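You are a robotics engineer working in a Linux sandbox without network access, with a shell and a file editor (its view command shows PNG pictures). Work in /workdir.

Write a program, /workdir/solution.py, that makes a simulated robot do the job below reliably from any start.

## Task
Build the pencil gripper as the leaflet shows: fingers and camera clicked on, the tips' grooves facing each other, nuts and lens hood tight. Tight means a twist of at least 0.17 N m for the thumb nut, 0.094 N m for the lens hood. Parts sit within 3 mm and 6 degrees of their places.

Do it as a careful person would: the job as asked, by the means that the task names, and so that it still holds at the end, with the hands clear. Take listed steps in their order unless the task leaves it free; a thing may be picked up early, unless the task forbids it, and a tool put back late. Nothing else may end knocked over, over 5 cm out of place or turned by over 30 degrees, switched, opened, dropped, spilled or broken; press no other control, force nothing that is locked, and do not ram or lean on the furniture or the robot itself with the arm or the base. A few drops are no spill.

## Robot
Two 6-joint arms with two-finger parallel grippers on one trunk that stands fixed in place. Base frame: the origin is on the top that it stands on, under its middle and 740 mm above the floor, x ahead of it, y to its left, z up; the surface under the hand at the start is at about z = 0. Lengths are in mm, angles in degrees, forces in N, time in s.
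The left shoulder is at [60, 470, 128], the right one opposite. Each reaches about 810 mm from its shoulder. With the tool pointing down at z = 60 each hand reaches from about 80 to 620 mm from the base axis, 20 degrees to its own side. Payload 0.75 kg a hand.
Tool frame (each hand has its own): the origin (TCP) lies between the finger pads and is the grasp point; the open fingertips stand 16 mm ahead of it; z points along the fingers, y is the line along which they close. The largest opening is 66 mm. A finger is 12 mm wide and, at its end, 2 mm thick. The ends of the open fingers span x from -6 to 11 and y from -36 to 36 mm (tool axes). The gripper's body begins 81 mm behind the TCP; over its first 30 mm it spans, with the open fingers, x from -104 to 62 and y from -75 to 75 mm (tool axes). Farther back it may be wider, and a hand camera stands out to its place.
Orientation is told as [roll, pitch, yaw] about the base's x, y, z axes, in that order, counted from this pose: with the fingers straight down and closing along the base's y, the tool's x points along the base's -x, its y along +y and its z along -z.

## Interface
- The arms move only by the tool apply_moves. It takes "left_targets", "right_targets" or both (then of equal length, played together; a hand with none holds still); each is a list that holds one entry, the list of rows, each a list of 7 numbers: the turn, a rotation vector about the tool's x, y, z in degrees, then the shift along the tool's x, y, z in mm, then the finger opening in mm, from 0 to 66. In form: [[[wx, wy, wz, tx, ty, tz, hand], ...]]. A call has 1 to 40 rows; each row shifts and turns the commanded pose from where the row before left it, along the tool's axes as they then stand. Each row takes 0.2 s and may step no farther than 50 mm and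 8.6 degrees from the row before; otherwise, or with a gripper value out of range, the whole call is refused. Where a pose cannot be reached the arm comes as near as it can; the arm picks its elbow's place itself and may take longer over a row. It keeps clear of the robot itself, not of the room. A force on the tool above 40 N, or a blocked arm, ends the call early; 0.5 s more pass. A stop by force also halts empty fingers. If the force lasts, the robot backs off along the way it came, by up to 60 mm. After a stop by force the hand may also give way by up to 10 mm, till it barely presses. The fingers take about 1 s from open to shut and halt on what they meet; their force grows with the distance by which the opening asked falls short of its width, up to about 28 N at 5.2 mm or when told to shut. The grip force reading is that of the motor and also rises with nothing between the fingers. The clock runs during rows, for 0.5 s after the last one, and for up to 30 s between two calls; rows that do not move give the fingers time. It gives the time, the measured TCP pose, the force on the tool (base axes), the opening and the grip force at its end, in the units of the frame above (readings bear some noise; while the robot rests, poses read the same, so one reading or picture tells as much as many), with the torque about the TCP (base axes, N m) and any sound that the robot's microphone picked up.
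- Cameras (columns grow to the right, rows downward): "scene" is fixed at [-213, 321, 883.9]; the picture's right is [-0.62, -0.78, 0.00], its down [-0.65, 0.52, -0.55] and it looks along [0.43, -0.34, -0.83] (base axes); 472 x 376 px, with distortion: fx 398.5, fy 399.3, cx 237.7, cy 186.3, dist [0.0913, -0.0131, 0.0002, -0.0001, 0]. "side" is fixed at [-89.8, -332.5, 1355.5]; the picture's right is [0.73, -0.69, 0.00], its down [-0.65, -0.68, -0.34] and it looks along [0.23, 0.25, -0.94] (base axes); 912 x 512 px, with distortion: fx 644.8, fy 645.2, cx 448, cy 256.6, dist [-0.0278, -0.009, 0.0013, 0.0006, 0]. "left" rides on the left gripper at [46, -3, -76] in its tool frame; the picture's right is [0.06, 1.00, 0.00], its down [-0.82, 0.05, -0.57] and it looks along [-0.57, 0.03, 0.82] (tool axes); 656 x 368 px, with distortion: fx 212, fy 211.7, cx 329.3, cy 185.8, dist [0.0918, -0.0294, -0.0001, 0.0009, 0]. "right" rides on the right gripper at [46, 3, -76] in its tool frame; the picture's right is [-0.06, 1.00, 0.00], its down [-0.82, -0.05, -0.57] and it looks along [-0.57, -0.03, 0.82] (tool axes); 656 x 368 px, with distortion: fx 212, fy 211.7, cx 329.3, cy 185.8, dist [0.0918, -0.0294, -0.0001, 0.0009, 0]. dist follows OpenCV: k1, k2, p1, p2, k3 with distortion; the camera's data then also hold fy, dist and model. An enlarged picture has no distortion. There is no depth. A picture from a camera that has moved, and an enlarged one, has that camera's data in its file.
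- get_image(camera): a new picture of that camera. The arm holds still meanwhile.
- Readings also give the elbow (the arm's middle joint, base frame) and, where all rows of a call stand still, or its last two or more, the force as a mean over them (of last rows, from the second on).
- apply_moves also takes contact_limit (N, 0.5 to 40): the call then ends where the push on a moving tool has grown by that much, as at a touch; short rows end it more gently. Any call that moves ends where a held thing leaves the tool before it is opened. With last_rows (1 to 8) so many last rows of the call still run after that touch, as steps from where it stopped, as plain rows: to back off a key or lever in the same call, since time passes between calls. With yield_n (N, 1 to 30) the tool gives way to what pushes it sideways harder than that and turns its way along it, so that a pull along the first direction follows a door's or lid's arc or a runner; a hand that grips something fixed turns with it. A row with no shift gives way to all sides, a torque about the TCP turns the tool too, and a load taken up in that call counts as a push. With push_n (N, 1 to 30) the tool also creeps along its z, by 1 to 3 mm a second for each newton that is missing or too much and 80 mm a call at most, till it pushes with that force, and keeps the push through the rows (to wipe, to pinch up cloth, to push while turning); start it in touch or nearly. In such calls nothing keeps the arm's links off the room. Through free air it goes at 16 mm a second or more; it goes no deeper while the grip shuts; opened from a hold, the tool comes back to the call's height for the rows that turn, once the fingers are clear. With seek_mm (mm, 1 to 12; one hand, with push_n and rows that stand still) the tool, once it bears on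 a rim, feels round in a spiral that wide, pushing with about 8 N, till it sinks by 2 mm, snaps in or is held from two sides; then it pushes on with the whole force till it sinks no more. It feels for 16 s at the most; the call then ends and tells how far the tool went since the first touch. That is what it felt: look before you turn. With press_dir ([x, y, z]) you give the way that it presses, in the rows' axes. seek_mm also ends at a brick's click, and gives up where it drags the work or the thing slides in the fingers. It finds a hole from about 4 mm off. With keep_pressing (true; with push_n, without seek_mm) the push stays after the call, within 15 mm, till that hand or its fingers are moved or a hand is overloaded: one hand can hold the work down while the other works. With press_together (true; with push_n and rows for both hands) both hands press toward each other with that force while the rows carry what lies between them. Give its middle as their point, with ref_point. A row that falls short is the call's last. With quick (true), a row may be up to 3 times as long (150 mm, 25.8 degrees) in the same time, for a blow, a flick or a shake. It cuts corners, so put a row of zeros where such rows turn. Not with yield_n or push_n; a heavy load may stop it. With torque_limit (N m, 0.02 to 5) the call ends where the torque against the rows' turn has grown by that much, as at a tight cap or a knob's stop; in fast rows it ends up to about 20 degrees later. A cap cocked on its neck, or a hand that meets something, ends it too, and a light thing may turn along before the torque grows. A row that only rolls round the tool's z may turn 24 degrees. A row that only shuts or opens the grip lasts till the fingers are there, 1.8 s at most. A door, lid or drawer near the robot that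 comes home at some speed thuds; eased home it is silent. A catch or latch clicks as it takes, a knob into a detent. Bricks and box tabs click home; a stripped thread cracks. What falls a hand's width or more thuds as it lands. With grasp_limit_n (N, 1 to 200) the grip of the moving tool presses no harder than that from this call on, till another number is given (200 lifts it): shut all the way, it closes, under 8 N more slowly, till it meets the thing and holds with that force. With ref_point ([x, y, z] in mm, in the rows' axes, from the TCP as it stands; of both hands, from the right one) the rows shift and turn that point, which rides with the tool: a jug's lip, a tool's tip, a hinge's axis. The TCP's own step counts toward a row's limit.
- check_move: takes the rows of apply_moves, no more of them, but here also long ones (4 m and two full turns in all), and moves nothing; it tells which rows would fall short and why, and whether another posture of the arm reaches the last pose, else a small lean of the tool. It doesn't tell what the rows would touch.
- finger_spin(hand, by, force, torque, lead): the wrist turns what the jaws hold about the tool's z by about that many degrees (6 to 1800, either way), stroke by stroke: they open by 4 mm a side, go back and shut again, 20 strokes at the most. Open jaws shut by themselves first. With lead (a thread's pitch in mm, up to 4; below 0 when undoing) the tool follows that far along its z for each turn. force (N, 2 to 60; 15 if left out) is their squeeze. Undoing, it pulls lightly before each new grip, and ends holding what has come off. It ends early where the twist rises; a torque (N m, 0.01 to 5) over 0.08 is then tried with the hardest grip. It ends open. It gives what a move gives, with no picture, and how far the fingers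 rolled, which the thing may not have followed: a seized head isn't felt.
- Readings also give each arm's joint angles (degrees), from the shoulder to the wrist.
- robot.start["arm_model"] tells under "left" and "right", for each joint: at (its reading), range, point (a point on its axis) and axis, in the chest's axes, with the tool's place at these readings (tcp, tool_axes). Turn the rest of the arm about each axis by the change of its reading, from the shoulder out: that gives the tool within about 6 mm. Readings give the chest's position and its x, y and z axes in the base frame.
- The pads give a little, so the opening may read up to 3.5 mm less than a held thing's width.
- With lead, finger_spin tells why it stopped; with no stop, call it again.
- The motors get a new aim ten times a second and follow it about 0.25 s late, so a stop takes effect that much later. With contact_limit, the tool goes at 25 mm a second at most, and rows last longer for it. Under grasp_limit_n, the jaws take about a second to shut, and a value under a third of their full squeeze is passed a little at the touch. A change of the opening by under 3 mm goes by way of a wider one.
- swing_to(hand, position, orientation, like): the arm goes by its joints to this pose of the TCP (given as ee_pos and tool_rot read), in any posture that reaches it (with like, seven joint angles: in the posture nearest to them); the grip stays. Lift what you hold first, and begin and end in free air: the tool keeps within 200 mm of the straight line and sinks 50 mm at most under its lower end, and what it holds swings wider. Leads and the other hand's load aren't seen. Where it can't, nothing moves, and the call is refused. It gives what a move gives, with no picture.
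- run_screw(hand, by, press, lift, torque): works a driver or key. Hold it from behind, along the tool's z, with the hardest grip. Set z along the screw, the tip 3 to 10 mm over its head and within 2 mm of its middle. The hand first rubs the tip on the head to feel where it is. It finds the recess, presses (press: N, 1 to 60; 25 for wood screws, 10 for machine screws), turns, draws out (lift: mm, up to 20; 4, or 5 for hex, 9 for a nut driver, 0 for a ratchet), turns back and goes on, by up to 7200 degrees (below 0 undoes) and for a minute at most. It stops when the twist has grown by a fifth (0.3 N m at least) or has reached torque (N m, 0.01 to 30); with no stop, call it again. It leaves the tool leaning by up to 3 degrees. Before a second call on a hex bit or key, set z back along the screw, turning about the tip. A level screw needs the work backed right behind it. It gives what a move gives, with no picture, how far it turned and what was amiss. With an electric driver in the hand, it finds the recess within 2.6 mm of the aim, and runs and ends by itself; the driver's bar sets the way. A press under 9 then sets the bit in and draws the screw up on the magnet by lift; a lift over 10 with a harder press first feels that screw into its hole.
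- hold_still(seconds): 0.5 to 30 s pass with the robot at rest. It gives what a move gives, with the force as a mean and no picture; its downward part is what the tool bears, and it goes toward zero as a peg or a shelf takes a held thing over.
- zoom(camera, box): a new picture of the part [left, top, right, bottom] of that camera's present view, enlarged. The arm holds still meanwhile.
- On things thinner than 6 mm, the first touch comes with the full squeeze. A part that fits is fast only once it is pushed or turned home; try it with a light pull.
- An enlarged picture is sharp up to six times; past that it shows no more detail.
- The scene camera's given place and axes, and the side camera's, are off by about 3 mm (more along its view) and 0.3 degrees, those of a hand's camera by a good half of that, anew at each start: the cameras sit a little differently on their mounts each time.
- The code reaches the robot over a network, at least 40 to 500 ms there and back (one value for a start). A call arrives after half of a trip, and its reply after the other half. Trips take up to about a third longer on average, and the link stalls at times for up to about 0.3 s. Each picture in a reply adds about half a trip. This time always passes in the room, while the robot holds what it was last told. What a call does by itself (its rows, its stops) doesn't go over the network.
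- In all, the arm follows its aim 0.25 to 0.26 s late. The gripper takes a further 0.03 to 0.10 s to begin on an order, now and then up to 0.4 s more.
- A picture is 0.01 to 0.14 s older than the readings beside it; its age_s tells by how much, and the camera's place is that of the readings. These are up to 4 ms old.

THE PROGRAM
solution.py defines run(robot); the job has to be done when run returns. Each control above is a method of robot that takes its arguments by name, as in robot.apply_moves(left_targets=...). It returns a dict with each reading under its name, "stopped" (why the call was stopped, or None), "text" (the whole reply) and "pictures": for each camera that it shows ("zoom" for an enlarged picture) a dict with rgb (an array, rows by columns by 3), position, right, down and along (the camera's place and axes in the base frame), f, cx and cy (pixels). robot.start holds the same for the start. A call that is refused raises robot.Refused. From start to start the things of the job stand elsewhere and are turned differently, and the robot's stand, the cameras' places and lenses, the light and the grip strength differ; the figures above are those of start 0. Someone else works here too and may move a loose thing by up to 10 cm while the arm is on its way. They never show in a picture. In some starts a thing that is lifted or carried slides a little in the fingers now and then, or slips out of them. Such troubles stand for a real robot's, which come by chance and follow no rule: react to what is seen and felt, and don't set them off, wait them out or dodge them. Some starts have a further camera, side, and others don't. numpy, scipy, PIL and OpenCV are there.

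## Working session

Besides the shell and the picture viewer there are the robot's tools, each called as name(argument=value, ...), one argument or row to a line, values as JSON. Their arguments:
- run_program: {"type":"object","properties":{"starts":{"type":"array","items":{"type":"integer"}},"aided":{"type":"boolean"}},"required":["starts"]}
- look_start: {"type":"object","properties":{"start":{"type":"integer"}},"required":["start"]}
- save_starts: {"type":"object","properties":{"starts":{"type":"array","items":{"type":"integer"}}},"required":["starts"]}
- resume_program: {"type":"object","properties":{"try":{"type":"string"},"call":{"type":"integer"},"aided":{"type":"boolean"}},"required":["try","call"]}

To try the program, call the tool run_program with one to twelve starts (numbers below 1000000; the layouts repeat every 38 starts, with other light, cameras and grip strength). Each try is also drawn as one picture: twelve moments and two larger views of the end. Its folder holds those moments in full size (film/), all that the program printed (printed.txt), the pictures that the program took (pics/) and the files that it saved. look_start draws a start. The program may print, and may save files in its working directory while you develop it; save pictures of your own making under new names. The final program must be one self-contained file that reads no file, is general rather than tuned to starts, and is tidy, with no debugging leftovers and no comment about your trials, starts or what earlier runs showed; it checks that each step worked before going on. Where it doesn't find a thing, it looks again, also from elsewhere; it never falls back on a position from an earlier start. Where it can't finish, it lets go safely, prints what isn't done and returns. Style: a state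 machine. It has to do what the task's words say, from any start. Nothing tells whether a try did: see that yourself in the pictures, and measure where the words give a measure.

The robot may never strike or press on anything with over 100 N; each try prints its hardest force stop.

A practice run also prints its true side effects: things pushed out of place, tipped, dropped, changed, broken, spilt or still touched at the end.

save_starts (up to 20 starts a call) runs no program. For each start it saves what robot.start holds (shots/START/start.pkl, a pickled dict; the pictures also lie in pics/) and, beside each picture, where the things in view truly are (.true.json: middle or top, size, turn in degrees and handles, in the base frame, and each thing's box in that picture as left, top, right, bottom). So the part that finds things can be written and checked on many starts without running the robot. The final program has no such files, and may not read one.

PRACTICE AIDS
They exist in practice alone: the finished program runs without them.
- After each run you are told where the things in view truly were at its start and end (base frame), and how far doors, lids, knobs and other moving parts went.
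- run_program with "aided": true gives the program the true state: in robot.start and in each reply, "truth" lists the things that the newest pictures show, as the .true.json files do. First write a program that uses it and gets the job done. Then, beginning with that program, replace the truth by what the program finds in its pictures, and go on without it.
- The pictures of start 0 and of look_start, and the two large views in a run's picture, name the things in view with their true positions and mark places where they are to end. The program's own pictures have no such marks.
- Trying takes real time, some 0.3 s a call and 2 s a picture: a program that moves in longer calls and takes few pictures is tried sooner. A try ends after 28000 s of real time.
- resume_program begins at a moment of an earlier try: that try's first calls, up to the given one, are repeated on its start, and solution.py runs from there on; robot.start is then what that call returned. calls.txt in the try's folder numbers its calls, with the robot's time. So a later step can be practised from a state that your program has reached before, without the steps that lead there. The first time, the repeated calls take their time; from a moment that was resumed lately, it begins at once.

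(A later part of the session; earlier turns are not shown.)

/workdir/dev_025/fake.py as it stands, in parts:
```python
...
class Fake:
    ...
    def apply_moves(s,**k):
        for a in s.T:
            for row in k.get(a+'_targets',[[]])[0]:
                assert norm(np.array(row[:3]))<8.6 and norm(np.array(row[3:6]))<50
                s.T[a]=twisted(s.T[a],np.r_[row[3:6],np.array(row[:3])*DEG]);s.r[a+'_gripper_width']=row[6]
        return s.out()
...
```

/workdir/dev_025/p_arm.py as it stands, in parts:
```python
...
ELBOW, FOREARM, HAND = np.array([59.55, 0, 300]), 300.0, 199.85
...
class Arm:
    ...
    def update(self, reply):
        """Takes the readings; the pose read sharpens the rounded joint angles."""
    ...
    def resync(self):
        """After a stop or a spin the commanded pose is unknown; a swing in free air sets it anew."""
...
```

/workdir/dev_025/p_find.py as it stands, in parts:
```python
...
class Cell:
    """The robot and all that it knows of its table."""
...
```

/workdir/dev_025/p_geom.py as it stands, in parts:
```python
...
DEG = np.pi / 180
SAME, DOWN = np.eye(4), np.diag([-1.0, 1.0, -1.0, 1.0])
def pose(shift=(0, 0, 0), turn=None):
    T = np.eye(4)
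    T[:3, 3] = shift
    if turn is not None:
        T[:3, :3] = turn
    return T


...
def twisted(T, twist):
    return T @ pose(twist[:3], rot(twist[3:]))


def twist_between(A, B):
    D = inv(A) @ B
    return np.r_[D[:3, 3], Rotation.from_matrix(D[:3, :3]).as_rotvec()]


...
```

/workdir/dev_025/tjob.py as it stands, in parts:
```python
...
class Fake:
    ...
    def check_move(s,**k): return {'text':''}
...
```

```bash
cd /workdir/dev && cat p_geom.py; cat ed.py build.py tr.py
```

```text
import contextlib
import copy
import functools
import itertools

import numpy as np
import cv2
from scipy.spatial.distance import cdist
from scipy.spatial.transform import Rotation

# ---------------------------------------------------------------- poses
# A pose is a 4x4 matrix; a twist is (shift in mm, rotation vector in rad) in the pose's own axes.

DEG = np.pi / 180
SAME, DOWN = np.eye(4), np.diag([-1.0, 1.0, -1.0, 1.0])


def pose(shift=(0, 0, 0), turn=None):
    T = np.eye(4)
    T[:3, 3] = shift
    if turn is not None:
        T[:3, :3] = turn
    return T


def rot(vector):
    return cv2.Rodrigues(np.asarray(vector, float))[0]


def at(x=0.0, y=0.0, z=0.0, yaw=0.0):
    return pose((x, y, z), rot((0, 0, yaw * DEG)))


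def pitched(angle):
    return pose(turn=rot((0, angle * DEG, 0)))


def aligning(a, b):
    """The least turn that takes the direction a to b."""
    return pose(turn=Rotation.align_vectors([b], [a])[0].as_matrix())


def inv(T):
    return pose(-T[:3, :3].T @ T[:3, 3], T[:3, :3].T)


def carry(T, points):
    return np.asarray(points, float) @ T[:3, :3].T + T[:3, 3]


def twisted(T, twist):
    return T @ pose(twist[:3], rot(twist[3:]))


def twist_between(A, B):
    D = inv(A) @ B
    return np.r_[D[:3, 3], Rotation.from_matrix(D[:3, :3]).as_rotvec()]


def adjoint(T):
    """Maps a twist in the axes of T to the same motion in the axes that T is given in."""
    R, (x, y, z) = T[:3, :3], T[:3, 3]
    return np.block([[R, np.array([[0, -z, y], [z, 0, -x], [-y, x, 0]]) @ R], [np.zeros((3, 3)), R]])


def yaw_of(T):
    return np.arctan2(T[1, 0], T[0, 0]) / DEG


def lean_of(T):
    return np.arccos(np.clip(abs(T[..., 2, 2]), 0, 1)) / DEG


def wrap(angle, period=360.0):
    return (angle + period / 2) % period - period / 2


def norm(v):
    return np.linalg.norm(v, axis=-1)


def unit(v):
    return v / np.maximum(norm(v), 1e-12)[..., None]


def spread(shift, turn, axes=np.eye(4)):
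    """Covariance of a twist from standard deviations in mm and degrees, along and about these axes."""
    return adjoint(axes) @ np.diag(np.r_[np.ones(3) * shift, np.ones(3) * turn * DEG] ** 2) @ adjoint(axes).T


# ---------------------------------------------------------------- shapes

def rect(w, d, x=0.0, y=0.0, corner=0.0):
    signs = ((1, 1), (-1, 1), (-1, -1), (1, -1))
    if not corner:
        return np.array([(x + a * w / 2, y + b * d / 2) for a, b in signs])
    arc = np.linspace(0, np.pi / 2, 6)
    return np.array([(x + a * (w / 2 - corner) + corner * np.cos(t), y + b * (d / 2 - corner) + corner * np.sin(t))
                     for i, (a, b) in enumerate(signs) for t in arc + i * np.pi / 2])


def disc(diameter, x=0.0, y=0.0, sides=24):
    t = np.arange(sides) * 2 * np.pi / sides
    return np.c_[np.cos(t), np.sin(t)] * diameter / 2 * (1 + 3.3 / sides ** 2) + (x, y)


def ring(outline, z):
    return np.c_[outline, np.full(len(outline), float(z))]


def prism(outline, low, high):
    return [ring(outline, low), ring(outline, high)]


def tenon(w, d, x, y, low, high, chamfer, taper):
    return prism(rect(w, d, x, y), low, high - taper) + [ring(rect(w - 2 * chamfer, d - 2 * chamfer, x, y), high)]


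def pin(diameter, x, low, high, chamfer, taper):
    return prism(disc(diameter, x, 0, 16), low, high - taper) + [ring(disc(diameter - 2 * chamfer, x, 0, 16), high)]


class Shape:
    """Flat faces, which hide what lies behind them, and the edges between them, which show in pictures."""

    def __init__(self, sides, owner, planes, tints, edges):
        self.sides = sides      # the faces' borders: start, end
        self.owner = owner      # the face of each side
        self.planes = planes    # for each face: a point and the normal
        self.tints = tints      # for each face: the name of its colour
        self.edges = edges      # start, end, the two faces' normals, (rounding, weight, 0)

    def __add__(self, other):
        return Shape(np.r_[self.sides, other.sides], np.r_[self.owner, other.owner + len(self.planes)],
                     np.r_[self.planes, other.planes], np.r_[self.tints, other.tints], np.r_[self.edges, other.edges])

    def __radd__(self, zero):
        return self

    def placed(self, T):
        R = T[:3, :3].T
        planes = np.stack([carry(T, self.planes[:, 0]), self.planes[:, 1] @ R], 1)
        edges = np.concatenate([carry(T, self.edges[:, :2]), self.edges[:, 2:4] @ R, self.edges[:, 4:]], 1)
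        return Shape(carry(T, self.sides), self.owner, planes, self.tints, edges)

    def corners(self):
        return self.sides[:, 0]

    def cast(self, rays):
        """Depth and face first met by the rays (x, y, 1) from the origin."""
        depth, face = np.full(len(rays), np.inf), np.full(len(rays), -1)
        offset = (self.planes[:, 0] * self.planes[:, 1]).sum(1)
        usable = offset < 0
        usable[self.owner[self.sides[:, 0, 2] < 3]] = False
        sides, owner = self.sides[usable[self.owner]], self.owner[usable[self.owner]]
        a, b = (sides[:, k, :2] / sides[:, k, 2:] for k in (0, 1))
        order = np.argsort(rays[:, 1])
        first, last = np.sort(np.searchsorted(rays[order, 1], np.c_[a[:, 1], b[:, 1]]), axis=1).T
        count = last - first
        s = np.repeat(np.arange(len(a)), count)
        r = order[np.arange(len(s)) - np.repeat(np.cumsum(count) - count - first, count)]
        crossed = a[s, 0] + (rays[r, 1] - a[s, 1]) * (b[s, 0] - a[s, 0]) / (b[s, 1] - a[s, 1]) > rays[r, 0]
        pairs, times = np.unique(r[crossed] * len(offset) + owner[s[crossed]], return_counts=True)
        r, f = np.divmod(pairs[times % 2 == 1], len(offset))
        z = offset[f] / ((rays[r] * self.planes[f, 1, :2]).sum(1) + self.planes[f, 1, 2])
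        far_first = np.argsort(-z)
        depth[r[far_first]], face[r[far_first]] = z[far_first], f[far_first]
        return depth, face


def solid(rings, tint, holes=(), pockets=(), rounding=0.0, weight=1.0, foot=1.0, top=1.0):
    """A body through anticlockwise rings, with holes through it and pockets in its top.
    foot and top weigh the edges of its first and last ring."""
    sides, owner, planes, edges = [], [], [], []

    def face(loops, normal):
        for loop in loops:
            sides.append(np.stack([loop, np.roll(loop, -1, 0)], 1))
            owner.append(np.full(len(loop), len(planes)))
        planes.append([loops[0][0], normal])

    def edge(a, b, n1, n2, share):
        edges.append(np.stack([a, b, n1, n2, np.tile([rounding, weight * share, 0], (len(a), 1))], 1))

    def wall(wall_rings, sign, below):
        for low, high in zip(wall_rings, wall_rings[1:]):
            low2, high2 = np.roll(low, -1, 0), np.roll(high, -1, 0)
            normals = sign * unit(np.cross(high2 - low, high - low2))
            for quad, normal in zip(np.stack([low, low2, high2, high], 1), normals):
                face([quad], normal)
            edge(low, low2, np.broadcast_to(below, low.shape), normals, foot if low is wall_rings[0] else 1)
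            edge(low, high, np.roll(normals, 1, 0), normals, 1)
            below = normals
        edge(high, high2, normals, np.broadcast_to(up, low.shape), top)

    up = unit(np.cross(rings[-1], np.roll(rings[-1], -1, 0)).sum(0))
    face([rings[0]] + [h[0] for h in holes], -up)
    face([rings[-1]] + [h[-1] for h in (*holes, *pockets)], up)
    wall(rings, 1, -up)
    for hole in holes:
        wall(hole, -1, -up)
    for pocket in pockets:
        face([pocket[0]], up)
        wall(pocket, -1, up)
    edges = np.concatenate(edges)
    return Shape(np.concatenate(sides), np.concatenate(owner), np.array(planes),
                 np.array([tint] * len(planes), dtype='U8'), edges[edges[:, 4, 1] > 0])


# ---------------------------------------------------------------- pictures and edge fitting

class Picture:
    """An undistorted picture with its camera's pose as read."""

    def __init__(self, data):
        self.f, self.centre = data['f'], np.array([data['cx'], data['cy']]) - PIXEL_ORIGIN
        axes = np.array([data['right'], data['down'], data['along']]).T
        self.read = pose(data['position'], Rotation.from_matrix(axes).as_matrix())
        self.rgb = np.ascontiguousarray(data['rgb'])
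        self.size = np.array(self.rgb.shape[1::-1])
        if 'dist' in data:
            lens = np.array([[self.f, 0, self.centre[0]], [0, data['fy'], self.centre[1]], [0, 0, 1]])
            ideal = np.array([[self.f, 0, self.centre[0]], [0, self.f, self.centre[1]], [0, 0, 1]])
            grid = cv2.initUndistortRectifyMap(lens, np.array(data['dist'], float), None, ideal, tuple(self.size), cv2.CV_32FC1)
            self.rgb = cv2.remap(self.rgb, *grid, cv2.INTER_CUBIC, borderMode=cv2.BORDER_REPLICATE)
        self.tone = cv2.GaussianBlur(np.sqrt(self.rgb.astype(np.float32) + 6), (0, 0), 0.7)
        self.maps, self.table, self.heed = {}, None, np.ones((1, 1), np.float32)

    def heeding(self, heed):
        """The same picture, whose edges count only so much from place to place."""
        other = copy.copy(self)
        other.maps, other.heed = {}, heed.astype(np.float32)
        return other

    def project(self, points):
        return points[..., :2] / np.maximum(points[..., 2:], 1e-3) * self.f + self.centre

    def rays(self, pixels):
        return (pixels - self.centre) / self.f

    def inside(self, pixels, margin=0):
        return ((pixels >= margin) & (pixels <= self.size - 1 - margin)).all(-1)

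    def sample(self, pixels, image=None):
        grid = pixels.reshape(len(pixels), -1, 2).astype(np.float32)
        values = cv2.remap(self.tone if image is None else image, grid, None, cv2.INTER_LINEAR,
                           borderMode=cv2.BORDER_REPLICATE)
        return values.reshape(pixels.shape[:-1] + (-1,))

    def coarse(self):
        return cv2.resize(self.rgb, tuple(self.size // COARSE), interpolation=cv2.INTER_AREA)

    def edge_maps(self, shrink):
        """How much each place of the shrunk picture looks like an edge, for eight directions."""
        if shrink not in self.maps:
            tone = cv2.resize(self.tone, None, fx=1 / shrink, fy=1 / shrink, interpolation=cv2.INTER_AREA)
            gx, gy = cv2.Scharr(tone, -1, 1, 0) / 32, cv2.Scharr(tone, -1, 0, 1) / 32
            xx, xy, yy = (gx * gx).sum(2), (gx * gy).sum(2), (gy * gy).sum(2)
            energy = xx + yy
            strength = energy / (energy + 0.03 * shrink) * cv2.resize(self.heed, energy.shape[::-1], interpolation=cv2.INTER_AREA)
            maps = []
            for t in np.arange(8) * np.pi / 8:
                c, s = float(np.cos(t)), float(np.sin(t))
                maps.append(strength * ((c * c * xx + 2 * c * s * xy + s * s * yy) / (energy + 1e-6)) ** 6)
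            maps = np.array([cv2.GaussianBlur(cv2.dilate(m, np.ones((3, 3))), (0, 0), 0.8) for m in maps])
            self.maps[shrink] = np.pad(maps - 0.5 * maps.mean(0), ((0, 0), (1, 1), (1, 1)), constant_values=0.15)
        return self.maps[shrink]


PIXEL_ORIGIN, COARSE = 0.5, 3


def outline(shape, T, picture, screen=None, spacing=6.0, margin=3):
    """Points on the edges of the shape that show when it lies at T before the camera and behind the screen:
    their places and directions in the shape's axes, and their weights."""
    seen = shape.placed(T)
    a, b, n1, n2, extra = seen.edges.transpose(1, 0, 2)
    front1, front2 = (n1 * a).sum(1) < 0, (n2 * a).sum(1) < 0
    bend = (n1 * n2).sum(1)
    rim = front1 != front2
    shown = (rim | (front1 & front2 & (bend < 0.87))) & (np.minimum(a[:, 2], b[:, 2]) > 10)
    length = norm(picture.project(a) - picture.project(b)) * shown
    ends = np.cumsum(length)
    marks = np.arange(spacing / 2, ends[-1] if len(ends) else 0, spacing)
    e = np.searchsorted(ends, marks)
    t = (ends[e] - marks) / length[e]
    points = a[e] + (b - a)[e] * t[:, None]
    pixels = picture.project(points)
    keep = picture.inside(pixels, margin)
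    e, points, pixels = e[keep], points[keep], pixels[keep]
    keep = seen.cast(picture.rays(pixels))[0] > points[:, 2] - 0.15
    if screen is not None and len(e):
        around = pixels[:, None] + [[2, 2], [-2, 2], [2, -2], [-2, -2]]
        nearest = screen.cast(picture.rays(around.reshape(-1, 2)))[0].reshape(-1, 4).min(1)
        keep &= nearest > points[:, 2] - 1.0 - 8 * points[:, 2] / picture.f
    e, points = e[keep], points[keep]
    along, middle = unit(b - a)[e], unit(n1 + n2)[e]
    graze = unit(np.cross(along, points))
    graze *= np.sign((graze * middle).sum(1))[:, None]
    inward = middle * np.sqrt(2 / np.maximum(1 + bend[e], 0.2))[:, None]
    points = points + extra[e, :1] * (np.where(rim[e, None], graze, middle) - inward)
    return carry(inv(T), points), along @ T[:3, :3], extra[e, 1] * np.where(rim[e], 1.0, 0.6)


def edge_normals(picture, T, points, along):
    pixels = picture.project(carry(T, points))
    tangent = unit(picture.project(carry(T, points + 0.01 * along)) - pixels)
    return pixels, tangent[:, ::-1] * (1, -1)


def edge_slopes(picture, T, points, normals):
    """How far each point moves across its edge in the picture for each component of a twist of T."""
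    P = carry(T, points)
    d = np.c_[normals, -(normals * P[:, :2]).sum(1) / P[:, 2]] * (picture.f / P[:, 2:]) @ T[:3, :3]
    return np.c_[d, np.cross(points, d)]


def edges_across(picture, pixels, normals, reach):
    """The steps of colour along each normal: their distances in pixels and how clear they are."""
    steps = np.arange(-reach - 2, reach + 3)
    tangent = normals[:, ::-1] * (1, -1)
    grid = (pixels[:, None, None] + normals[:, None, None] * steps[None, :, None, None]
            + tangent[:, None, None] * np.array([-2.0, 0, 2])[None, None, :, None])
    profile = picture.sample(grid).mean(2)
    slope = norm(profile[:, 2:] - profile[:, :-2]) / 2
    before, here, after = slope[:, :-2], slope[:, 1:-1], slope[:, 2:]
    peak = (here > before) & (here >= after)
    offset = steps[2:-2] + 0.5 * (before - after) / np.minimum(before - 2 * here + after, -1e-6) * peak
    clear = peak * here ** 4 / (here ** 4 + 0.14 ** 4) * np.minimum(1, 0.6 + 0.5 * here)
    return offset, clear


class Fit:
    """A fitted pose, the information that the pictures hold on it, the share of its edges that they show,
    and the length of these edges in pixels."""

    def __init__(self, T, info, pull, quality, length):
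        self.T, self.info, self.pull, self.quality, self.length = T, info, pull, quality, length


def refine(picture, shape, T, expected, doubt, screen, reach, spacing):
    """Fits the pose T of a shape before the camera to the picture's edges, held to the expected pose by its doubt."""
    hold = np.linalg.inv(doubt)
    for far, blurs in ((reach, reach / np.array([2, 3, 4, 6])), (4, (1.6, 1.2, 0.9)), (3, (0.8, 0.7))):
        points, along, weight = outline(shape, T, picture, screen, spacing)
        if len(points) < 8:
            return Fit(T, np.zeros((6, 6)), np.zeros(6), 0.0, 0.0)
        pixels, normals = edge_normals(picture, T, points, along)
        J, (offset, clear) = edge_slopes(picture, T, points, normals), edges_across(picture, pixels, normals, far)
        worth = weight / (0.5 ** 2 * max(3.0, len(J) / 40))
        pulled, x = twist_between(T, expected), np.zeros(6)
        for blur in np.repeat(blurs, 2):
            match = clear * np.exp(-0.5 * ((offset - (J @ x)[:, None]) / blur) ** 2)
            total = match.sum(1)
            aim = (match * offset).sum(1) / (total + 1e-9)
            w = worth * total / (total + 0.15) * min(1, (1.2 / blur) ** 2)
            info = J.T @ (J * w[:, None])
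            x = np.linalg.solve(info + hold, J.T @ (w * aim) + hold @ pulled)
        T = twisted(T, x)
    near = (clear * np.exp(-0.5 * ((offset - (J @ x)[:, None]) / 1.0) ** 2)).max(1)
    return Fit(T, info, J.T @ (w * (aim - J @ x)), float(near @ weight / weight.sum()), len(J) * spacing)


@functools.lru_cache(2)
def evidence(picture, seen, screen=None):
    """Points on the edges of a shape in the camera's axes: their depths, pixels, normals and weights, and how well they show."""
    points, along, weight = outline(seen, SAME, picture, screen, 3)
    pixels, normals = edge_normals(picture, SAME, points, along)
    offset, clear = edges_across(picture, pixels, normals, 3) if len(points) else np.zeros((2, 0, 1))
    return points[:, 2], pixels, normals, weight, weight * (clear * np.exp(-0.5 * offset ** 2)).max(1)


def proof(picture, seen, screen):
    """The share of a shape's edges that show, but for those that the screen explains as well.
    Edges of the screen that show where the shape should hide them count against it."""
    depth, known_pixels, known_normals, _, known_shown = evidence(picture, screen)
    _, pixels, normals, weight, shown = evidence(picture, seen, screen)
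    distances = cdist(pixels, known_pixels)
    new = ~((distances < 3.5) & (abs(normals @ known_normals.T) > 0.9)).any(1)
    hidden = (seen.cast(picture.rays(known_pixels))[0] < depth - 1) & (distances > 5).all(0)
    return max(0.0, (shown[new].sum() - 0.7 * known_shown[hidden].sum()) / (0.85 * weight[new].sum() + 0.15 * weight.sum() + 1e-9))


def slide(picture, shape, T, radius, screen=None, shrink=3, count=2, spins=(0.0,)):
    """The best shifts of the shape's outline within the picture, up to radius pixels,
    and spins of it about its origin, as (score, shift, spin)."""
    points, along, weight = outline(shape, T, picture, screen, 2.5 * shrink, -radius)
    if len(points) < 8:
        return []
    pixels, normals = (each @ (1, 1j) for each in edge_normals(picture, T, points, along))
    r, middle, turns = int(radius / shrink) + 1, picture.project(T[:3, 3]) @ (1, 1j), np.exp(1j * np.array(spins))[:, None]
    bins, pixels = np.round(np.angle(normals * turns) * 8 / np.pi).astype(int) % 8, middle + (pixels - middle) * turns
    us, vs = (np.round((each + 0.5) / shrink - 0.5).astype(int) + 1 for each in (pixels.real, pixels.imag))
    columns, rows = (np.arange(each.min() - r, each.max() + r + 1) for each in (us, vs))
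    maps = picture.edge_maps(shrink).take(rows, 1, mode='clip').take(columns, 2, mode='clip')
    windows = np.lib.stride_tricks.sliding_window_view(maps, (2 * r + 1, 2 * r + 1), (1, 2))
    score = sum(float(w) * windows[k, v, u] for k, v, u, w in zip(bins.T, vs.T - vs.min(), us.T - us.min(), weight / weight.sum()))
    score = score.reshape(-1, 2 * r + 1)
    vs, us = np.nonzero(score >= cv2.dilate(score, np.ones((5, 5))))
    return [(float(score[vs[i], us[i]]), np.array([us[i] - r, vs[i] % (2 * r + 1) - r]) * float(shrink), spins[vs[i] // (2 * r + 1)])
            for i in np.argsort(-score[vs, us])[:count]]


def shifted_in_view(picture, T, shift):
    """The pose before the camera whose origin lies so many pixels aside at the same distance."""
    ray = np.r_[picture.rays(picture.project(T[:3, 3]) + shift), 1]
    return pose(unit(ray) * norm(T[:3, 3]) - T[:3, 3]) @ T
def sub(f,a,b,n=1):
    s=open(f).read();assert s.count(a)>=1,(f,a);assert n==0 or s.count(a)==n,(f,a,s.count(a));open(f,'w').write(s.replace(a,b))
def cut(f,a,b,new):
    s=open(f).read();i=s.index(a);j=s.index(b,i) if b else len(s);open(f,'w').write(s[:i]+new+s[j:])
# build.py [extra dev files...]: concatenates the parts into ../solution.py
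import sys,re,os
parts=[p for p in 'p_geom p_frames p_arm p_parts p_sight p_find p_plan p_job'.split() if os.path.exists(f'/workdir/dev/{p}.py')]
out=''
for p in parts+sys.argv[1:]:
    s=open(f'/workdir/dev/{p}.py').read();s=re.sub(r'^from [px]_\w+ import \*\n+','',s,flags=re.M)
    out+=s.rstrip('\n')+'\n\n\n'
open('/workdir/solution.py','w').write(out.rstrip('\n')+'\n')
compile(out,'solution.py','exec');print(out.count('\n'),'lines')
# tr.py RUN [from] [to] [-v] : compact view of a trace
import sys,glob,re
v='-v' in sys.argv;a=[x for x in sys.argv[1:] if x!='-v']
d=glob.glob(f'/workdir/runs/{a[0]}')[0];lo=int(a[1]) if len(a)>1 else 0;hi=int(a[2]) if len(a)>2 else 1e9
st=''
for l in open(d+'/trace.txt'):
    m=re.match(r'\[(\d+)\]\s*(.*)',l)
    if not m: continue
    n,t=int(m[1]),re.sub(r' +',' ',m[2]).replace('[ ','[').replace(' ]',']')
    if t.startswith('=='): st=t.split()[1]
    if not lo<=n<=hi: continue
    if t.startswith(('apply','swing','finge','hold_')):
        extra=re.search(r' g [-\d.]+ (.*)',t);extra=extra[1].strip() if extra else ''
        if not v:
            if st not in('insert','wiggle','press','tighten','screw') and not extra: continue
            t=re.sub(r'lag \[.*?\] ','',t);t=re.sub(r' Mz [-\d.]+','',t) if st not in('tighten','screw') else t;t=t.replace('apply ','')
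    elif not v and (t.startswith('calib') or t.startswith('fit') and float(re.search(r' q ([\d.]+)',t)[1])>.6 or t.startswith('==') and st not in('insert','wiggle','recover','align','set_down')): continue
    print(n,t[:420])
```

```bash
cd /workdir/runs && ls | tail -50; grep -h -o "heard: [a-z ,]*" 02[345]_*/trace.txt | sort | uniq -c; grep -l "heard: pop" */trace.txt; grep -n "pop" 02[345]_*/trace.txt | cut -c1-260
```

```text
014_start0
015_start0
016_start0
016_start38
017_start0
017_start76
018_start76
019_start76
020_start76
021_start76
022_start1
022_start10
022_start2
022_start3
022_start4
022_start5
022_start6
022_start7
022_start8
022_start9
023_start1
023_start10
023_start11
023_start12
023_start2
023_start3
023_start4
023_start5
023_start6
023_start7
023_start8
023_start9
024_start13
024_start14
024_start15
024_start16
025_start17
025_start18
025_start19
025_start20
025_start21
025_start22
025_start23
025_start24
025_start25
025_start26
025_start27
025_start28
026_start0
026_start38
      2 heard: pop
      1 heard: pop stopped in row 
     42 heard: snap
      1 heard: thud stopped in row 
      1 heard: thud, thud
025_start19/trace.txt
025_start21/trace.txt
025_start24/trace.txt
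025_start19/trace.txt:1529:[1049]      apply r 1 [370.   -2.1 126.3] lag [ 0.02 -1.16 -0.34  0.02 -0.12  0.5 ] F [-5.4 -6.1 -4.7]  Mz -0.02 w 20.1 g 33.3  heard: pop
025_start21/trace.txt:1603:[1095]      apply r 2 [370.9   0.4 120.4] lag [ 0.08 -0.72  0.53 -0.09 -0.56  0.92] F [ 1.4  3.9 -1. ]  Mz 0.02 w 20.0 g 32.1  heard: pop
025_start24/trace.txt:1338:[865]      apply r 20 [307.5  17.8 108.3] lag [-51.77 -25.48  49.89  -2.82  -2.06 176.04] F [ -4.7 -10.3  -4.2] h 106.2 Mz -0.01 w 27.3 g 33.5  heard: pop stopped in row 4 (right hand): the force on the tool passed its limit at 49 N 
```

```bash
cd /workdir/dev && python tr.py 025_start19 985 1075 -v | cut -c1-200 | grep -v "^[0-9]* calib" | head -130
```

```text
985 apply r 4 [367.5 -3.2 115.] lag [0.07 -0.97 -1.34 0.18 0.41 -0.17] F [-0.4 -1.2 -0.6] Mz -0.01 w 29.7 g 0.0 
986 apply r 3 [367.1 -3.7 111.] lag [-0.02 -0.01 -1.51 0.29 0.48 0.1] F [-10.2 -15.4 -3.9] Mz 0.02 w 29.7 g 0.0 
987 apply r 3 [368.1 -2.6 113.9] lag [0. -1.28 -1.21 0.17 0.17 -0.1] F [-4.2 -6.7 -3.3] Mz -0.03 w 29.7 g 0.0 
988 apply r 1 [368. -2.7 110.8] lag [0.02 -1.35 -1.36 0.07 0.64 -0.1] F [10.3 14.2 3.5] Mz 0.02 w 29.7 g 0.1 
989 apply r 3 [368.1 -2.8 110.7] lag [0.02 -1.31 -1.46 0.07 0.71 -0.1] F [9.4 12.8 3.] Mz 0.04 w 29.7 g 0.1 
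990 apply r 3 [368. -3. 110.7] lag [0.04 -1.28 -1.53 0.05 0.72 0.3] F [6.4 10. 1.3] Mz 0.01 w 20.7 g 33.1 
991 apply r 7 [367.9 -3.6 111.5] lag [0.06 -1.22 -1.49 0.07 0.48 0.5] F [-1.6 -2. -0.5] Mz 0.03 w 20.7 g 33.2 {'torque_limit': 0.08}
992 apply r 3 [367.9 -3.6 111.7] lag [0.06 -1.2 -1.48 0.07 0.48 0.2] F [0.8 1. -1.1] Mz 0.01 w 29.7 g 0.0 
993 apply r 4 [367.9 -3.7 114.5] lag [0.06 -1.19 -0.96 0.09 0.01 -0.19] F [-6.4 -8.4 -4.7] Mz 0.02 w 29.7 g 0.1 
994 apply r 3 [367.7 -1.9 110.2] lag [0.02 0.13 -1.6 0.06 0.69 0.01] F [1.7 2.1 2.4] Mz 0.0 w 29.7 g 0.2 
995 apply r 3 [367.5 -3.7 113.9] lag [-0.01 -1.25 -1.17 0.15 0.14 -0.09] F [-7.2 -10. -5.] Mz 0.04 w 29.7 g 0.0 
996 apply r 3 [368.2 -2.4 116.2] lag [0. -1.26 -0.46 0.29 -0.32 -0.1] F [-5.8 -9.2 -4.1] Mz -0.02 w 29.7 g 0.1 
997 apply r 3 [368.2 -1.8 112.9] lag [0. 0.35 -1.4 0.23 0.8 -0.1] F [3. 4. 3.8] Mz 0.02 w 29.7 g 0.1 
998 apply r 1 [368.6 -1.2 112.2] lag [0.01 -1.3 -0.87 0.08 0.38 -0.08] F [9.5 11.4 3.4] Mz 0.02 w 29.7 g 0.0 
999 apply r 3 [368.6 -1.1 112.] lag [0.01 -1.26 -0.98 0.05 0.49 -0.08] F [7.8 10.9 3.2] Mz 0.0 w 29.7 g 0.0 
1000 apply r 3 [368.2 -2.7 112.4] lag [0.02 -1.23 -0.96 0.19 0.01 -0.09] F [0.4 0.1 0.6] Mz 0.02 w 20.1 g 32.9 
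1001 apply r 6 [368.6 -3.6 113.3] lag [0.03 -1.23 -0.78 0.41 -0.32 0.11] F [-8. -13.6 -0.6] Mz 0.05 w 20.1 g 32.7 {'torque_limit': 0.08}
1002 apply r 3 [368.3 -1.3 111.9] lag [0.02 -1.23 -1.05 -0.01 0.43 0.1] F [3.6 4.6 1.1] Mz 0.0 w 30.0 g 0.0 
1003 apply r 4 [368.1 -1.8 111.6] lag [-0. -1.21 -1.16 0.08 0.4 -0.19] F [0.5 1. -0.8] Mz 0.01 w 30.0 g 0.1 
1004 apply r 3 [368.7 -2. 110.8] lag [0.06 -1.21 -1.29 0.08 0.58 0.2] F [8.3 10.9 5.4] Mz 0.0 w 20.7 g 32.8 
1005 apply r 7 [368.9 -3.8 111.9] lag [0.09 -1.12 -1.26 0.33 0.1 0.22] F [-2.3 -4.9 -0.4] Mz 0.04 w 20.7 g 33.0 {'torque_limit': 0.08}
1006 apply r 3 [368.8 -3.6 112.2] lag [0.07 -1.13 -1.18 0.32 0.08 0.22] F [-2. -3.5 -1.7] Mz 0.0 w 29.7 g 0.1 
1007 apply r 4 [369.4 -2.4 111.9] lag [0.06 -1.16 -1.18 0.3 0.5 -0.08] F [8.7 10.2 3.3] Mz 0.0 w 29.7 g 0.0 
1008 apply r 3 [367.4 -2.8 109.7] lag [0.1 -1.23 -1.27 0.2 0.72 -0.08] F [8.5 11.4 3.3] Mz -0.01 w 29.7 g 0.0 
1009 apply r 3 [366.6 -4.1 110.8] lag [-0.02 -1.21 -1.73 0.15 0.42 -0.08] F [-5.3 -7.4 -4.3] Mz -0.03 w 29.7 g 0.1 
1010 apply r 3 [369. -1. 112.4] lag [0.02 -1.22 -1.47 0.11 0.58 0.01] F [0.5 0.6 -1.5] Mz -0.04 w 29.7 g 0.1 
1011 apply r 3 [367.5 -2.8 109.7] lag [-0.02 -1.24 -1.37 0.3 0.85 -0.1] F [8.2 11.3 2.8] Mz -0.04 w 29.7 g 0.4 
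1012 apply r 3 [366.7 -3.9 112.6] lag [-0.02 -1.16 -1.53 0.11 0.32 -0.12] F [-5.8 -7.9 -4.2] Mz -0.02 w 29.7 g 0.1 
1013 apply r 1 [366.8 -4.2 109.7] lag [0.03 -1.22 -1.46 0.09 0.73 -0.06] F [11.5 15.7 7.] Mz 0.02 w 29.7 g 0.1 
1014 apply r 3 [366.9 -4.2 109.7] lag [0.02 -1.22 -1.46 0.11 0.74 -0.06] F [10.6 15.3 6.] Mz 0.02 w 29.7 g 0.1 
1015 apply r 3 [367. -4.2 110.] lag [0.06 -1.09 -1.65 0.06 0.92 -0.08] F [10.7 15.4 6.3] Mz 0.01 w 20.7 g 32.8 
1016 apply r 6 [365.8 -3.9 112.9] lag [-0.08 -1.04 -1.18 0.11 0.33 0.53] F [3.1 5.5 0.9] Mz 0.1 w 20.7 g 33.2 {'torque_limit': 0.08}
1017 apply r 3 [365.8 -3.9 113.] lag [-0.03 -1.04 -1.16 -0.03 0.33 0.35] F [-1.7 -2. -1.7] Mz 0.06 w 29.7 g 0.0 
1018 apply r 4 [366.2 -3.6 113.4] lag [-0.05 -1.06 -1.06 0.09 0.37 -0.36] F [5.1 6.9 2.5] Mz 0.02 w 29.7 g 0.1 
1019 apply r 3 [367.7 -2. 112.5] lag [0.01 -1.22 -1.09 -0.1 0.31 -0.1] F [5.8 8.4 2.3] Mz -0.03 w 29.7 g 0.2 
1020 apply r 1 [367.9 -1.8 111.1] lag [0. -1.25 -1.11 0.09 0.52 -0.08] F [8.3 11.5 2.8] Mz -0.01 w 29.7 g 0.1 
1021 apply r 3 [367.8 -1.9 110.9] lag [-0. -1.23 -1.18 0.08 0.54 -0.08] F [8.1 11.3 3.2] Mz 0.04 w 29.7 g 0.0 
1022 apply r 3 [367.2 -2.4 111.1] lag [0.01 -1.22 -1.17 -0.01 0.32 -0.08] F [1.8 2.6 0.8] Mz -0.03 w 20.7 g 32.8 
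1023 apply r 6 [367.9 -3.3 111.7] lag [0.02 -1.22 -1.04 0.27 0.06 0.33] F [5.4 6.5 2.] Mz 0.07 w 20.7 g 33.2 {'torque_limit': 0.08}
1024 apply r 3 [368.1 -2.9 111.8] lag [0.01 -1.17 -1.14 0.28 0.28 -0.07] F [4.1 5.4 1.4] Mz 0.06 w 29.7 g 0.1 
1025 apply r 4 [367.4 -3.4 111.7] lag [0.01 -1.12 -1.24 0.21 0.16 -0.27] F [-7.3 -10. -4.] Mz -0.03 w 29.7 g 0.1 
1026 apply r 3 [368. -2.8 112.] lag [0.03 -1.13 -1.17 0.2 0.33 0.04] F [2.6 3.2 1.5] Mz 0.04 w 20.1 g 32.9 
1027 apply r 7 [368. -3.6 111.4] lag [0.01 -0.88 -1.73 0.39 0.64 0.43] F [-5.3 -8.2 0.1] Mz 0.05 w 20.1 g 33.1 {'torque_limit': 0.08}
1028 apply r 3 [367.8 -2.9 114.1] lag [-0.01 -0.86 -1.28 0.29 0.35 -0.06] F [-7.4 -11. -4.3] Mz 0.01 w 30.0 g 0.0 
1029 apply r 4 [367.3 -2.5 113.9] lag [-0.01 -0.86 -1.31 0.09 0.41 -0.36] F [-5. -8.8 -4.2] Mz -0.07 w 30.0 g 0.1 
1030 apply r 3 [367.4 -2.9 115.2] lag [0.01 -0.86 -1.05 0.11 0.06 -0.13] F [-8.2 -11.6 -1.] Mz -0.01 w 20.7 g 32.8 
1031 apply r 6 [369. -3. 114.] lag [0.08 -0.9 -1.21 0.33 0.47 30.07] F [1.3 3.4 0.8] Mz 0.02 w 20.1 g 33.1 {'torque_limit': 0.08} stopped in row 3 (right hand): the torque grew by the amount asked; th
1031 == tighten 18 cpu 270
1032 apply r 3 [369.2 -3. 114.1] lag [-0.02 -0. 0.01 0.08 0.01 0.3] F [0.5 0.6 0.4] Mz -0.04 w 30.0 g 0.1 
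1033 apply r 2 [368.9 -3.4 114.2] lag [-0.02 0.04 -0.03 0.07 -0.09 0.19] F [-4.7 -7.3 -2.7] Mz -0.03 w 30.0 g 0.1 
1034 apply r 3 [367.9 -2.3 114.9] lag [-0.01 -1.2 -0.81 0.3 0.26 0.18] F [1. 1.2 -3.] Mz -0.02 w 30.0 g 0.1 
1035 apply r 1 [368.1 -1.5 118.7] lag [-0.02 -1.22 -0.19 0.09 -0.19 0.19] F [-3. -4.3 -4.6] Mz -0.04 w 30.0 g 0.1 
1036 apply r 3 [368.3 -1.3 119.4] lag [-0.02 -1.16 -0.17 0.08 -0.14 0.26] F [-0.2 0.1 -3.] Mz -0.04 w 30.0 g 0.2 
1037 apply r 3 [368.9 -0.4 119.2] lag [0.02 -1.08 -0.37 0. 0.36 0.29] F [9. 12.4 2.5] Mz 0.01 w 21.0 g 33.8 
1038 apply r 2 [368.8 -1.2 120.7] lag [0.05 -0.98 -0.25 0.01 0.03 1.05] F [-0.1 -0.2 -0.7] Mz 0.04 w 21.0 g 32.9 
1039 apply r 2 [369. -1.4 121.1] lag [0.08 -0.94 -0.28 0. 0.03 1.35] F [-0.1 -0.2 0.1] Mz 0.15 w 21.0 g 33.0 
1040 apply r 2 [369.4 -1.3 121.] lag [0.1 -0.92 -0.33 0.03 0.17 1.27] F [1.6 0.1 -0.1] Mz 0.17 w 21.0 g 33.0 
1041 apply r 2 [369.5 -1.6 121.4] lag [0.11 -0.93 -0.24 0.07 0.05 1.05] F [6.7 7.5 1.] Mz 0.16 w 20.7 g 33.2 
1042 apply r 2 [369.6 -1.6 121.5] lag [0.11 -0.9 -0.26 0.09 0.08 1.27] F [4.5 4.7 -2.2] Mz 0.12 w 20.7 g 33.5 
1043 apply r 2 [369.7 -1.7 121.5] lag [0.12 -0.85 -0.36 0.08 0.14 0.94] F [1.6 -1.2 -3.2] Mz 0.03 w 20.4 g 33.0 
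1044 apply r 2 [369.4 -2.1 121.9] lag [0.12 -0.85 -0.27 0.09 -0.06 1.03] F [-1.3 -3.3 -4.9] Mz 0.08 w 20.1 g 33.4 
1045 apply r 2 [369.5 -2.2 122.2] lag [0.13 -0.82 -0.28 0.08 -0.08 1.17] F [-5.9 -9.9 -8.1] Mz 0.12 w 20.1 g 32.4 
1046 apply r 2 [369.4 -2.4 122.5] lag [0.14 -0.84 -0.17 0.09 -0.25 1.35] F [-0.6 -2.9 -2.9] Mz 0.19 w 20.1 g 32.8 
1047 apply r 2 [369.5 -2.5 122.7] lag [0.15 -0.83 -0.16 0.09 -0.25 1.66] F [5.2 4.9 -0.3] Mz 0.23 w 20.1 g 32.9 
1048 apply r 2 [369.8 -2.6 122.7] lag [0.15 -0.81 -0.19 0.19 -0.2 1.51] F [-3.9 -7.9 -6.1] Mz 0.2 w 20.1 g 32.9 
1048 == release 18 cpu 270
1049 apply r 1 [370. -2.1 126.3] lag [0.02 -1.16 -0.34 0.02 -0.12 0.5] F [-5.4 -6.1 -4.7] Mz -0.02 w 20.1 g 33.3 heard: pop
1050 apply r 3 [370.7 -1.4 127.1] lag [0.03 -1.18 -0.18 0.03 0.02 0.5] F [6.4 8.7 0.6] Mz 0.0 w 30.0 g 0.0 
1051 apply r 9 [370. -1.3 182.9] lag [-0.02 1.33 -1.44 -0.02 0.77 0.25] F [-11.3 -16. -6.7] Mz -0.02 w 30.0 g 0.2 
1051 == verify 18 cpu 270
1052 swing r 0 [369.8 -1.9 186.] lag [-0. 1.26 -0.7 -0.01 0.2 0.27] F [-9.9 -13.2 -6.3] Mz -0.02 w 30.0 g 0.0 
1053 apply r 4 [370.3 -1.2 188.] lag [0.01 -2.71 0.69 0.13 -0.62 -0.04] F [2.2 2.6 -0.7] Mz -0.02 w 66.0 g 0.1 
1054 fit right base q 0.78 n 780 f 827 moved [-0.31 0.48 0.19 0.05 -0. 0.05] 
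1054 proof 0.80
1054 fit right lens hood q 0.81 n 814 f 827 moved [0.59 -0.04 1.39 -0. -0.02 0.13] 
1054 MOUNTED lens hood [0.24 0.2 0.54 -0.02 0.05 0.11] base [319.69 -2.38 -0.01] -90.04
1054 == choose 19 cpu 270
1054 == finish 19 cpu 270
1055 apply r 27 [375.2 -439.6 290.6] lag [-0.08 -1.53 -0.35 -0.04 0.2 -0.22] F [9.6 1.2 4.6] Mz -0.04 w 66.0 g 0.1 
1055 == report 19 cpu 270
```

```bash
cd /workdir/dev && cat x_reach.py | head -40; cat ../runs/026_start0/printed.txt | head -20 | cut -c1-600; grep -h "stopped in row" ../runs/025_*/trace.txt | sed 's/.*stopped in row/stopped in row/' | sed 's/[0-9][0-9.]*/N/g' | sort | uniq -c | sort -rn | cut -c1-400
```

```text
from p_job import *
import pickle
def run(robot):
    cell=Cell(robot);rng=np.random.default_rng(int(abs(robot.start['left_ee_pos'][0]*1000)));out=[]
    for n in range(700):
        arm=cell.arms[n%2]
        while True:
            r,b=rng.uniform(110,230),rng.uniform(-30,125)*DEG*arm.sign
            p=arm.shoulder[:3,3]*(1,1,0)+(r*np.cos(b),r*np.sin(b),rng.uniform(14,40))
            T=pose(p)@at(yaw=rng.uniform(-180,180))@DOWN@pitched(rng.uniform(-50,50))
            out_=unit((p-arm.shoulder[:3,3])*(1,1,0))
            way=[pose(out_*d)@T for d in np.linspace(150,0,16)]
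            qs=[arm.solve(W) for W in way]
            if all(comfortable(q,1) for q in qs) and abs(np.diff(qs,axis=0)).max()<25 and carry(T,hand_points(66.))[:,2].min()>-3: break
        q0=arm.joints;top=joints_near(arm,raised(way[0],120))
        if top is None: continue
        path=[q0+(top-q0)*t for t in np.linspace(0,1,7)[1:]]+qs
        cmd=arm.command;rows=[]
        for q in path:
            g=arm.read_pose(q);s=twist_between(cmd,g);cmd=twisted(cmd,s);rows.append([*map(float,s[3:]/DEG),*map(float,s[:3]),66.])
        try: r=robot.check_move(**{arm.side+'_targets':[rows]})
        except robot.Refused as e: r={'text':'REFUSED '+str(e)}
        out.append((arm.side,np.array(path),r['text']))
        if n<12: print(r)
        if n%50==0: pickle.dump(out,open('reach.pkl','wb'))
    pickle.dump(out,open('reach.pkl','wb'))
{'stopped': None, 'text': 'every row is in reach', 'every row is in reach': '', 'pictures': {}}
{'stopped': None, 'text': "right hand would fall short: row 19, 20, 21, 22 (row 19: the arm would meet the robot's body; short by 11.0 mm and 0.0 degrees; no clear posture reaches the last pose from here)", 'right hand would fall short': "row 19, 20, 21, 22 (row 19: the arm would meet the robot's body; short by 11.0 mm and 0.0 degrees; no clear posture reaches the last pose from here)", 'pictures': {}}
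{'stopped': None, 'text': "left hand would fall short: row 20, 21, 22 (row 20: the arm would meet the robot's body; short by 5.0 mm and 0.0 degrees; no clear posture reaches the last pose from here)", 'left hand would fall short': "row 20, 21, 22 (row 20: the arm would meet the robot's body; short by 5.0 mm and 0.0 degrees; no clear posture reaches the last pose from here)", 'pictures': {}}
{'stopped': None, 'text': "right hand would fall short: row 22 (row 22: the arm would meet the robot's body; short by 9.0 mm and 0.0 degrees; no clear posture reaches the last pose from here; it does with the tool turned by [-11.0, 6.0, 9.0] degrees about the base axes)", 'right hand would fall short': "row 22 (row 22: the arm would meet the robot's body; short by 9.0 mm and 0.0 degrees; no clear posture reaches the last pose from here; it does with the tool turned by [-11.0, 6.0, 9.0] degrees about the base axes)", 'pictures': {}}
{'stopped': None, 'text': 'every row is in reach', 'every row is in reach': '', 'pictures': {}}
{'stopped': None, 'text': 'every row is in reach', 'every row is in reach': '', 'pictures': {}}
{'stopped': None, 'text': "left hand would fall short: row 4, 5, 6, 7, 8, 9, 10, 11 (row 4: the arm would meet the robot's body; short by 6.0 mm and 1.0 degrees; another posture of the arm reaches the last pose)", 'left hand would fall short': "row 4, 5, 6, 7, 8, 9, 10, 11 (row 4: the arm would meet the robot's body; short by 6.0 mm and 1.0 degrees; another posture of the arm reaches the last pose)", 'pictures': {}}
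{'stopped': None, 'text': 'every row is in reach', 'every row is in reach': '', 'pictures': {}}
{'stopped': None, 'text': "left hand would fall short: row 18, 19, 20, 21, 22 (row 18: the arm would meet the robot's body; short by 10.0 mm and 0.0 degrees; no clear posture reaches the last pose from here)", 'left hand would fall short': "row 18, 19, 20, 21, 22 (row 18: the arm would meet the robot's body; short by 10.0 mm and 0.0 degrees; no clear posture reaches the last pose from here)", 'pictures': {}}
{'stopped': None, 'text': 'every row is in reach', 'every row is in reach': '', 'pictures': {}}
{'stopped': None, 'text': 'every row is in reach', 'every row is in reach': '', 'pictures': {}}
{'stopped': None, 'text': 'every row is in reach', 'every row is in reach': '', 'pictures': {}}
     13 stopped in row N (right hand): the torque grew by the amount asked; the commanded pose is now the measured one
     13 stopped in row N (left hand): the torque grew by the amount asked; the commanded pose is now the measured one
      5 stopped in row N (left hand): the held thing left the tool; the commanded pose is now the measured one
      2 stopped in row N (right hand): the held thing left the tool; the commanded pose is now the measured one
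      2 stopped in row N (left hand): the force on the tool passed its limit at N N (the readings are from after the stop); the commanded pose is now the measured one
      1 stopped in row N (right hand): the force on the tool passed its limit at N N (the readings are from after the stop); the commanded pose is now the measured one
```

```bash
cd /workdir/dev && cat > x_reach2.py <<'EOF'
from p_job import *
def run(robot):
    cell=Cell(robot)
    for arm in cell.arms:
        for z in (110,230):
            for span in (596,599,602,604,606,608,610,614,620,630):
                dz=z+HAND-128.2;h=np.sqrt(span**2-dz**2);b=55*DEG*arm.sign
                goal=pose(arm.shoulder[:3,3]*(1,1,0)+(h*np.cos(b),h*np.sin(b),z))@DOWN
                cmd=arm.command;rows=[]
                for left in range(12,0,-1):
                    s=twist_between(cmd,goal)/left;cmd=twisted(cmd,s);rows.append([*map(float,s[3:]/DEG),*map(float,s[:3]),66.])
                print(arm.side,z,span,robot.check_move(**{arm.side+'_targets':[rows]})['text'][:150])
    arm=cell.arms[1];b=55*DEG
    def at_span(span,z=230):
        dz=z+HAND-128.2;h=np.sqrt(span**2-dz**2)
        return pose(arm.shoulder[:3,3]*(1,1,0)+(h*np.cos(b),h*np.sin(b),z))@DOWN
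    def go(T,n):
        rows=[]
        for left in range(n,0,-1):
            s=twist_between(arm.command,T)/left;arm.command=twisted(arm.command,s);rows.append([*map(float,s[3:]/DEG),*map(float,s[:3]),66.])
        r=robot.apply_moves(right_targets=[rows+[[0.]*6+[66.]]*3]);arm.update(r)
        return [l for l in r['text'].split('\n') if not l.startswith(('left','right_','chest','t:'))]
    def probe():
        goal=at_span(640);cmd=arm.command;rows=[]
        for left in range(6,0,-1):
            s=twist_between(cmd,goal)/left;cmd=twisted(cmd,s);rows.append([*map(float,s[3:]/DEG),*map(float,s[:3]),66.])
        return robot.check_move(right_targets=[rows])['text'][:150]
    arm.resync();go(at_span(560),10);print('probe',probe())
    for span in (590,596,599,601,603,605,610):
        t=go(at_span(span),6);q=arm.joints.round(2);go(at_span(560),6)
        print(span,q,t,'back',arm.joints.round(2),probe())
EOF
python build.py x_reach2
```

```text
2432 lines
```

run_program(
  starts=[0],
)

```text
start 0: the program ran to its end; ended at 47 s after 64 calls; force stops 0; side effects: none; picture: runs/027_start0/film.png
truly, at the start (base frame, mm): gripper motor middle [488.0, 218.0, 28.0], turned -159.0 degrees; driver board middle [349.0, 167.0, 18.0], turned -83.0 degrees; light ring middle [151.0, 64.0, 4.0], turned 135.0 degrees; motor shell middle [91.0, 262.0, 12.0], turned -96.0 degrees; jaw guide middle [217.0, 238.0, 8.0], turned -84.0 degrees; pinion middle [288.0, 73.0, 5.0], turned 64.0 degrees; slotted cover middle [320.0, 274.0, 15.0], turned -117.0 degrees; ball bearing middle [177.0, -109.0, 5.0], turned -13.0 degrees; toothed jaw middle [255.0, -281.0, 17.0], turned 113.0 degrees; grooved tip middle [129.0, -355.0, 15.0], turned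 74.0 degrees; toothed jaw middle [247.0, -176.0, 17.0], turned -59.0 degrees; grooved tip middle [193.0, -179.0, 15.0], turned -21.0 degrees; camera post middle [168.0, -257.0, 25.0], turned 127.0 degrees; thumb nut middle [371.0, 85.0, 12.0], turned 35.0 degrees; gripper finger middle [232.0, -352.0, 26.0], turned -75.0 degrees; thumb nut middle [329.0, -391.0, 12.0], turned -73.0 degrees
truly, at the end (base frame, mm): gripper motor middle [488.0, 218.0, 28.0], turned -159.0 degrees; driver board middle [349.0, 167.0, 18.0], turned -83.0 degrees; light ring middle [151.0, 64.0, 4.0], turned 135.0 degrees; motor shell middle [91.0, 262.0, 12.0], turned -96.0 degrees; jaw guide middle [217.0, 238.0, 8.0], turned -84.0 degrees; pinion middle [288.0, 73.0, 5.0], turned 64.0 degrees; slotted cover middle [320.0, 274.0, 15.0], turned -117.0 degrees; ball bearing middle [177.0, -109.0, 5.0], turned -13.0 degrees; toothed jaw middle [255.0, -281.0, 17.0], turned 113.0 degrees; grooved tip middle [129.0, -355.0, 15.0], turned 74.0 degrees; toothed jaw middle [247.0, -176.0, 17.0], turned -59.0 degrees; grooved tip middle [193.0, -179.0, 15.0], turned -21.0 degrees; camera post middle [168.0, -257.0, 25.0], turned 127.0 degrees; thumb nut middle [371.0, 85.0, 12.0], turned 35.0 degrees; gripper finger middle [232.0, -352.0, 26.0], turned -75.0 degrees; thumb nut middle [329.0, -391.0, 12.0], turned -73.0 degrees
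590 [ 54.93  35.3   38.52   0.11 107.12  54.92] ["right joints allow a turn about the tool's z of: [120.0, -230.0]"] back [54.92 26.22 56.39  0.1  99.88 54.9 ] right hand would fall short: row 4, 5, 6 (row 4: the arm is stretched; short by 8.0 mm and 0.0 degrees; no clear posture reaches the last pose from he
596 [5.4930e+01 3.8690e+01 3.2640e+01 9.0000e-02 1.0964e+02 5.4920e+01] ["right joints allow a turn about the tool's z of: [120.0, -230.0]"] back [ 54.94  26.5   55.98   0.11 100.07  54.91] right hand would fall short: row 4, 5, 6 (row 4: the arm is stretched; short by 8.0 mm and 0.0 degrees; no clear posture reaches the last pose from he
599 [5.4970e+01 4.0280e+01 2.9570e+01 9.0000e-02 1.1115e+02 5.4930e+01] ["right joints allow a turn about the tool's z of: [120.0, -230.0]"] back [5.4930e+01 2.6540e+01 5.5740e+01 1.0000e-01 1.0022e+02 5.4910e+01] right hand would fall short: row 4, 5, 6 (row 4: the arm is stretched; short by 9.0 mm and 0.0 degrees; no clear posture reaches the last pose from he
601 [5.4950e+01 4.2010e+01 2.6200e+01 1.1000e-01 1.1278e+02 5.4930e+01] ["right joints allow a turn about the tool's z of: [120.0, -230.0]"] back [ 54.96  26.31  56.05   0.11 100.14  54.92] right hand would fall short: row 4, 5, 6 (row 4: the arm is stretched; short by 8.0 mm and 0.0 degrees; no clear posture reaches the last pose from he
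603 [5.4950e+01 4.3820e+01 2.2700e+01 7.0000e-02 1.1448e+02 5.4890e+01] ["right joints allow a turn about the tool's z of: [120.0, -230.0]"] back [54.95 26.17 56.36  0.11 99.98 54.91] right hand would fall short: row 4, 5, 6 (row 4: the arm is stretched; short by 8.0 mm and 0.0 degrees; no clear posture reaches the last pose from he
605 [5.4950e+01 4.5160e+01 2.0100e+01 9.0000e-02 1.1573e+02 5.4590e+01] ["right joints allow a turn about the tool's z of: [120.0, -230.0]"] back [ 54.93  26.59  55.69   0.11 100.28  54.84] right hand would fall short: row 4, 5, 6 (row 4: the arm is stretched; short by 8.0 mm and 0.0 degrees; no clear posture reaches the last pose from he
610 [5.4910e+01 4.6910e+01 1.6370e+01 9.0000e-02 1.1754e+02 5.4420e+01] ['right hand out of reach, approached as far as the arm can: row 6 (row 6: the arm is stretched; short by 6.0 mm and 0.0 degrees)', "right joints allow a turn about the tool's z of: [120.0, -230.0]"] back [54.81 24.91 58.31  0.12 99.2  54.73] right hand would fall short: row 5, 6 (row 5: the arm is stretched; short by 16.0 mm and 0.0 degrees; no clear posture reaches the last pose from here
```

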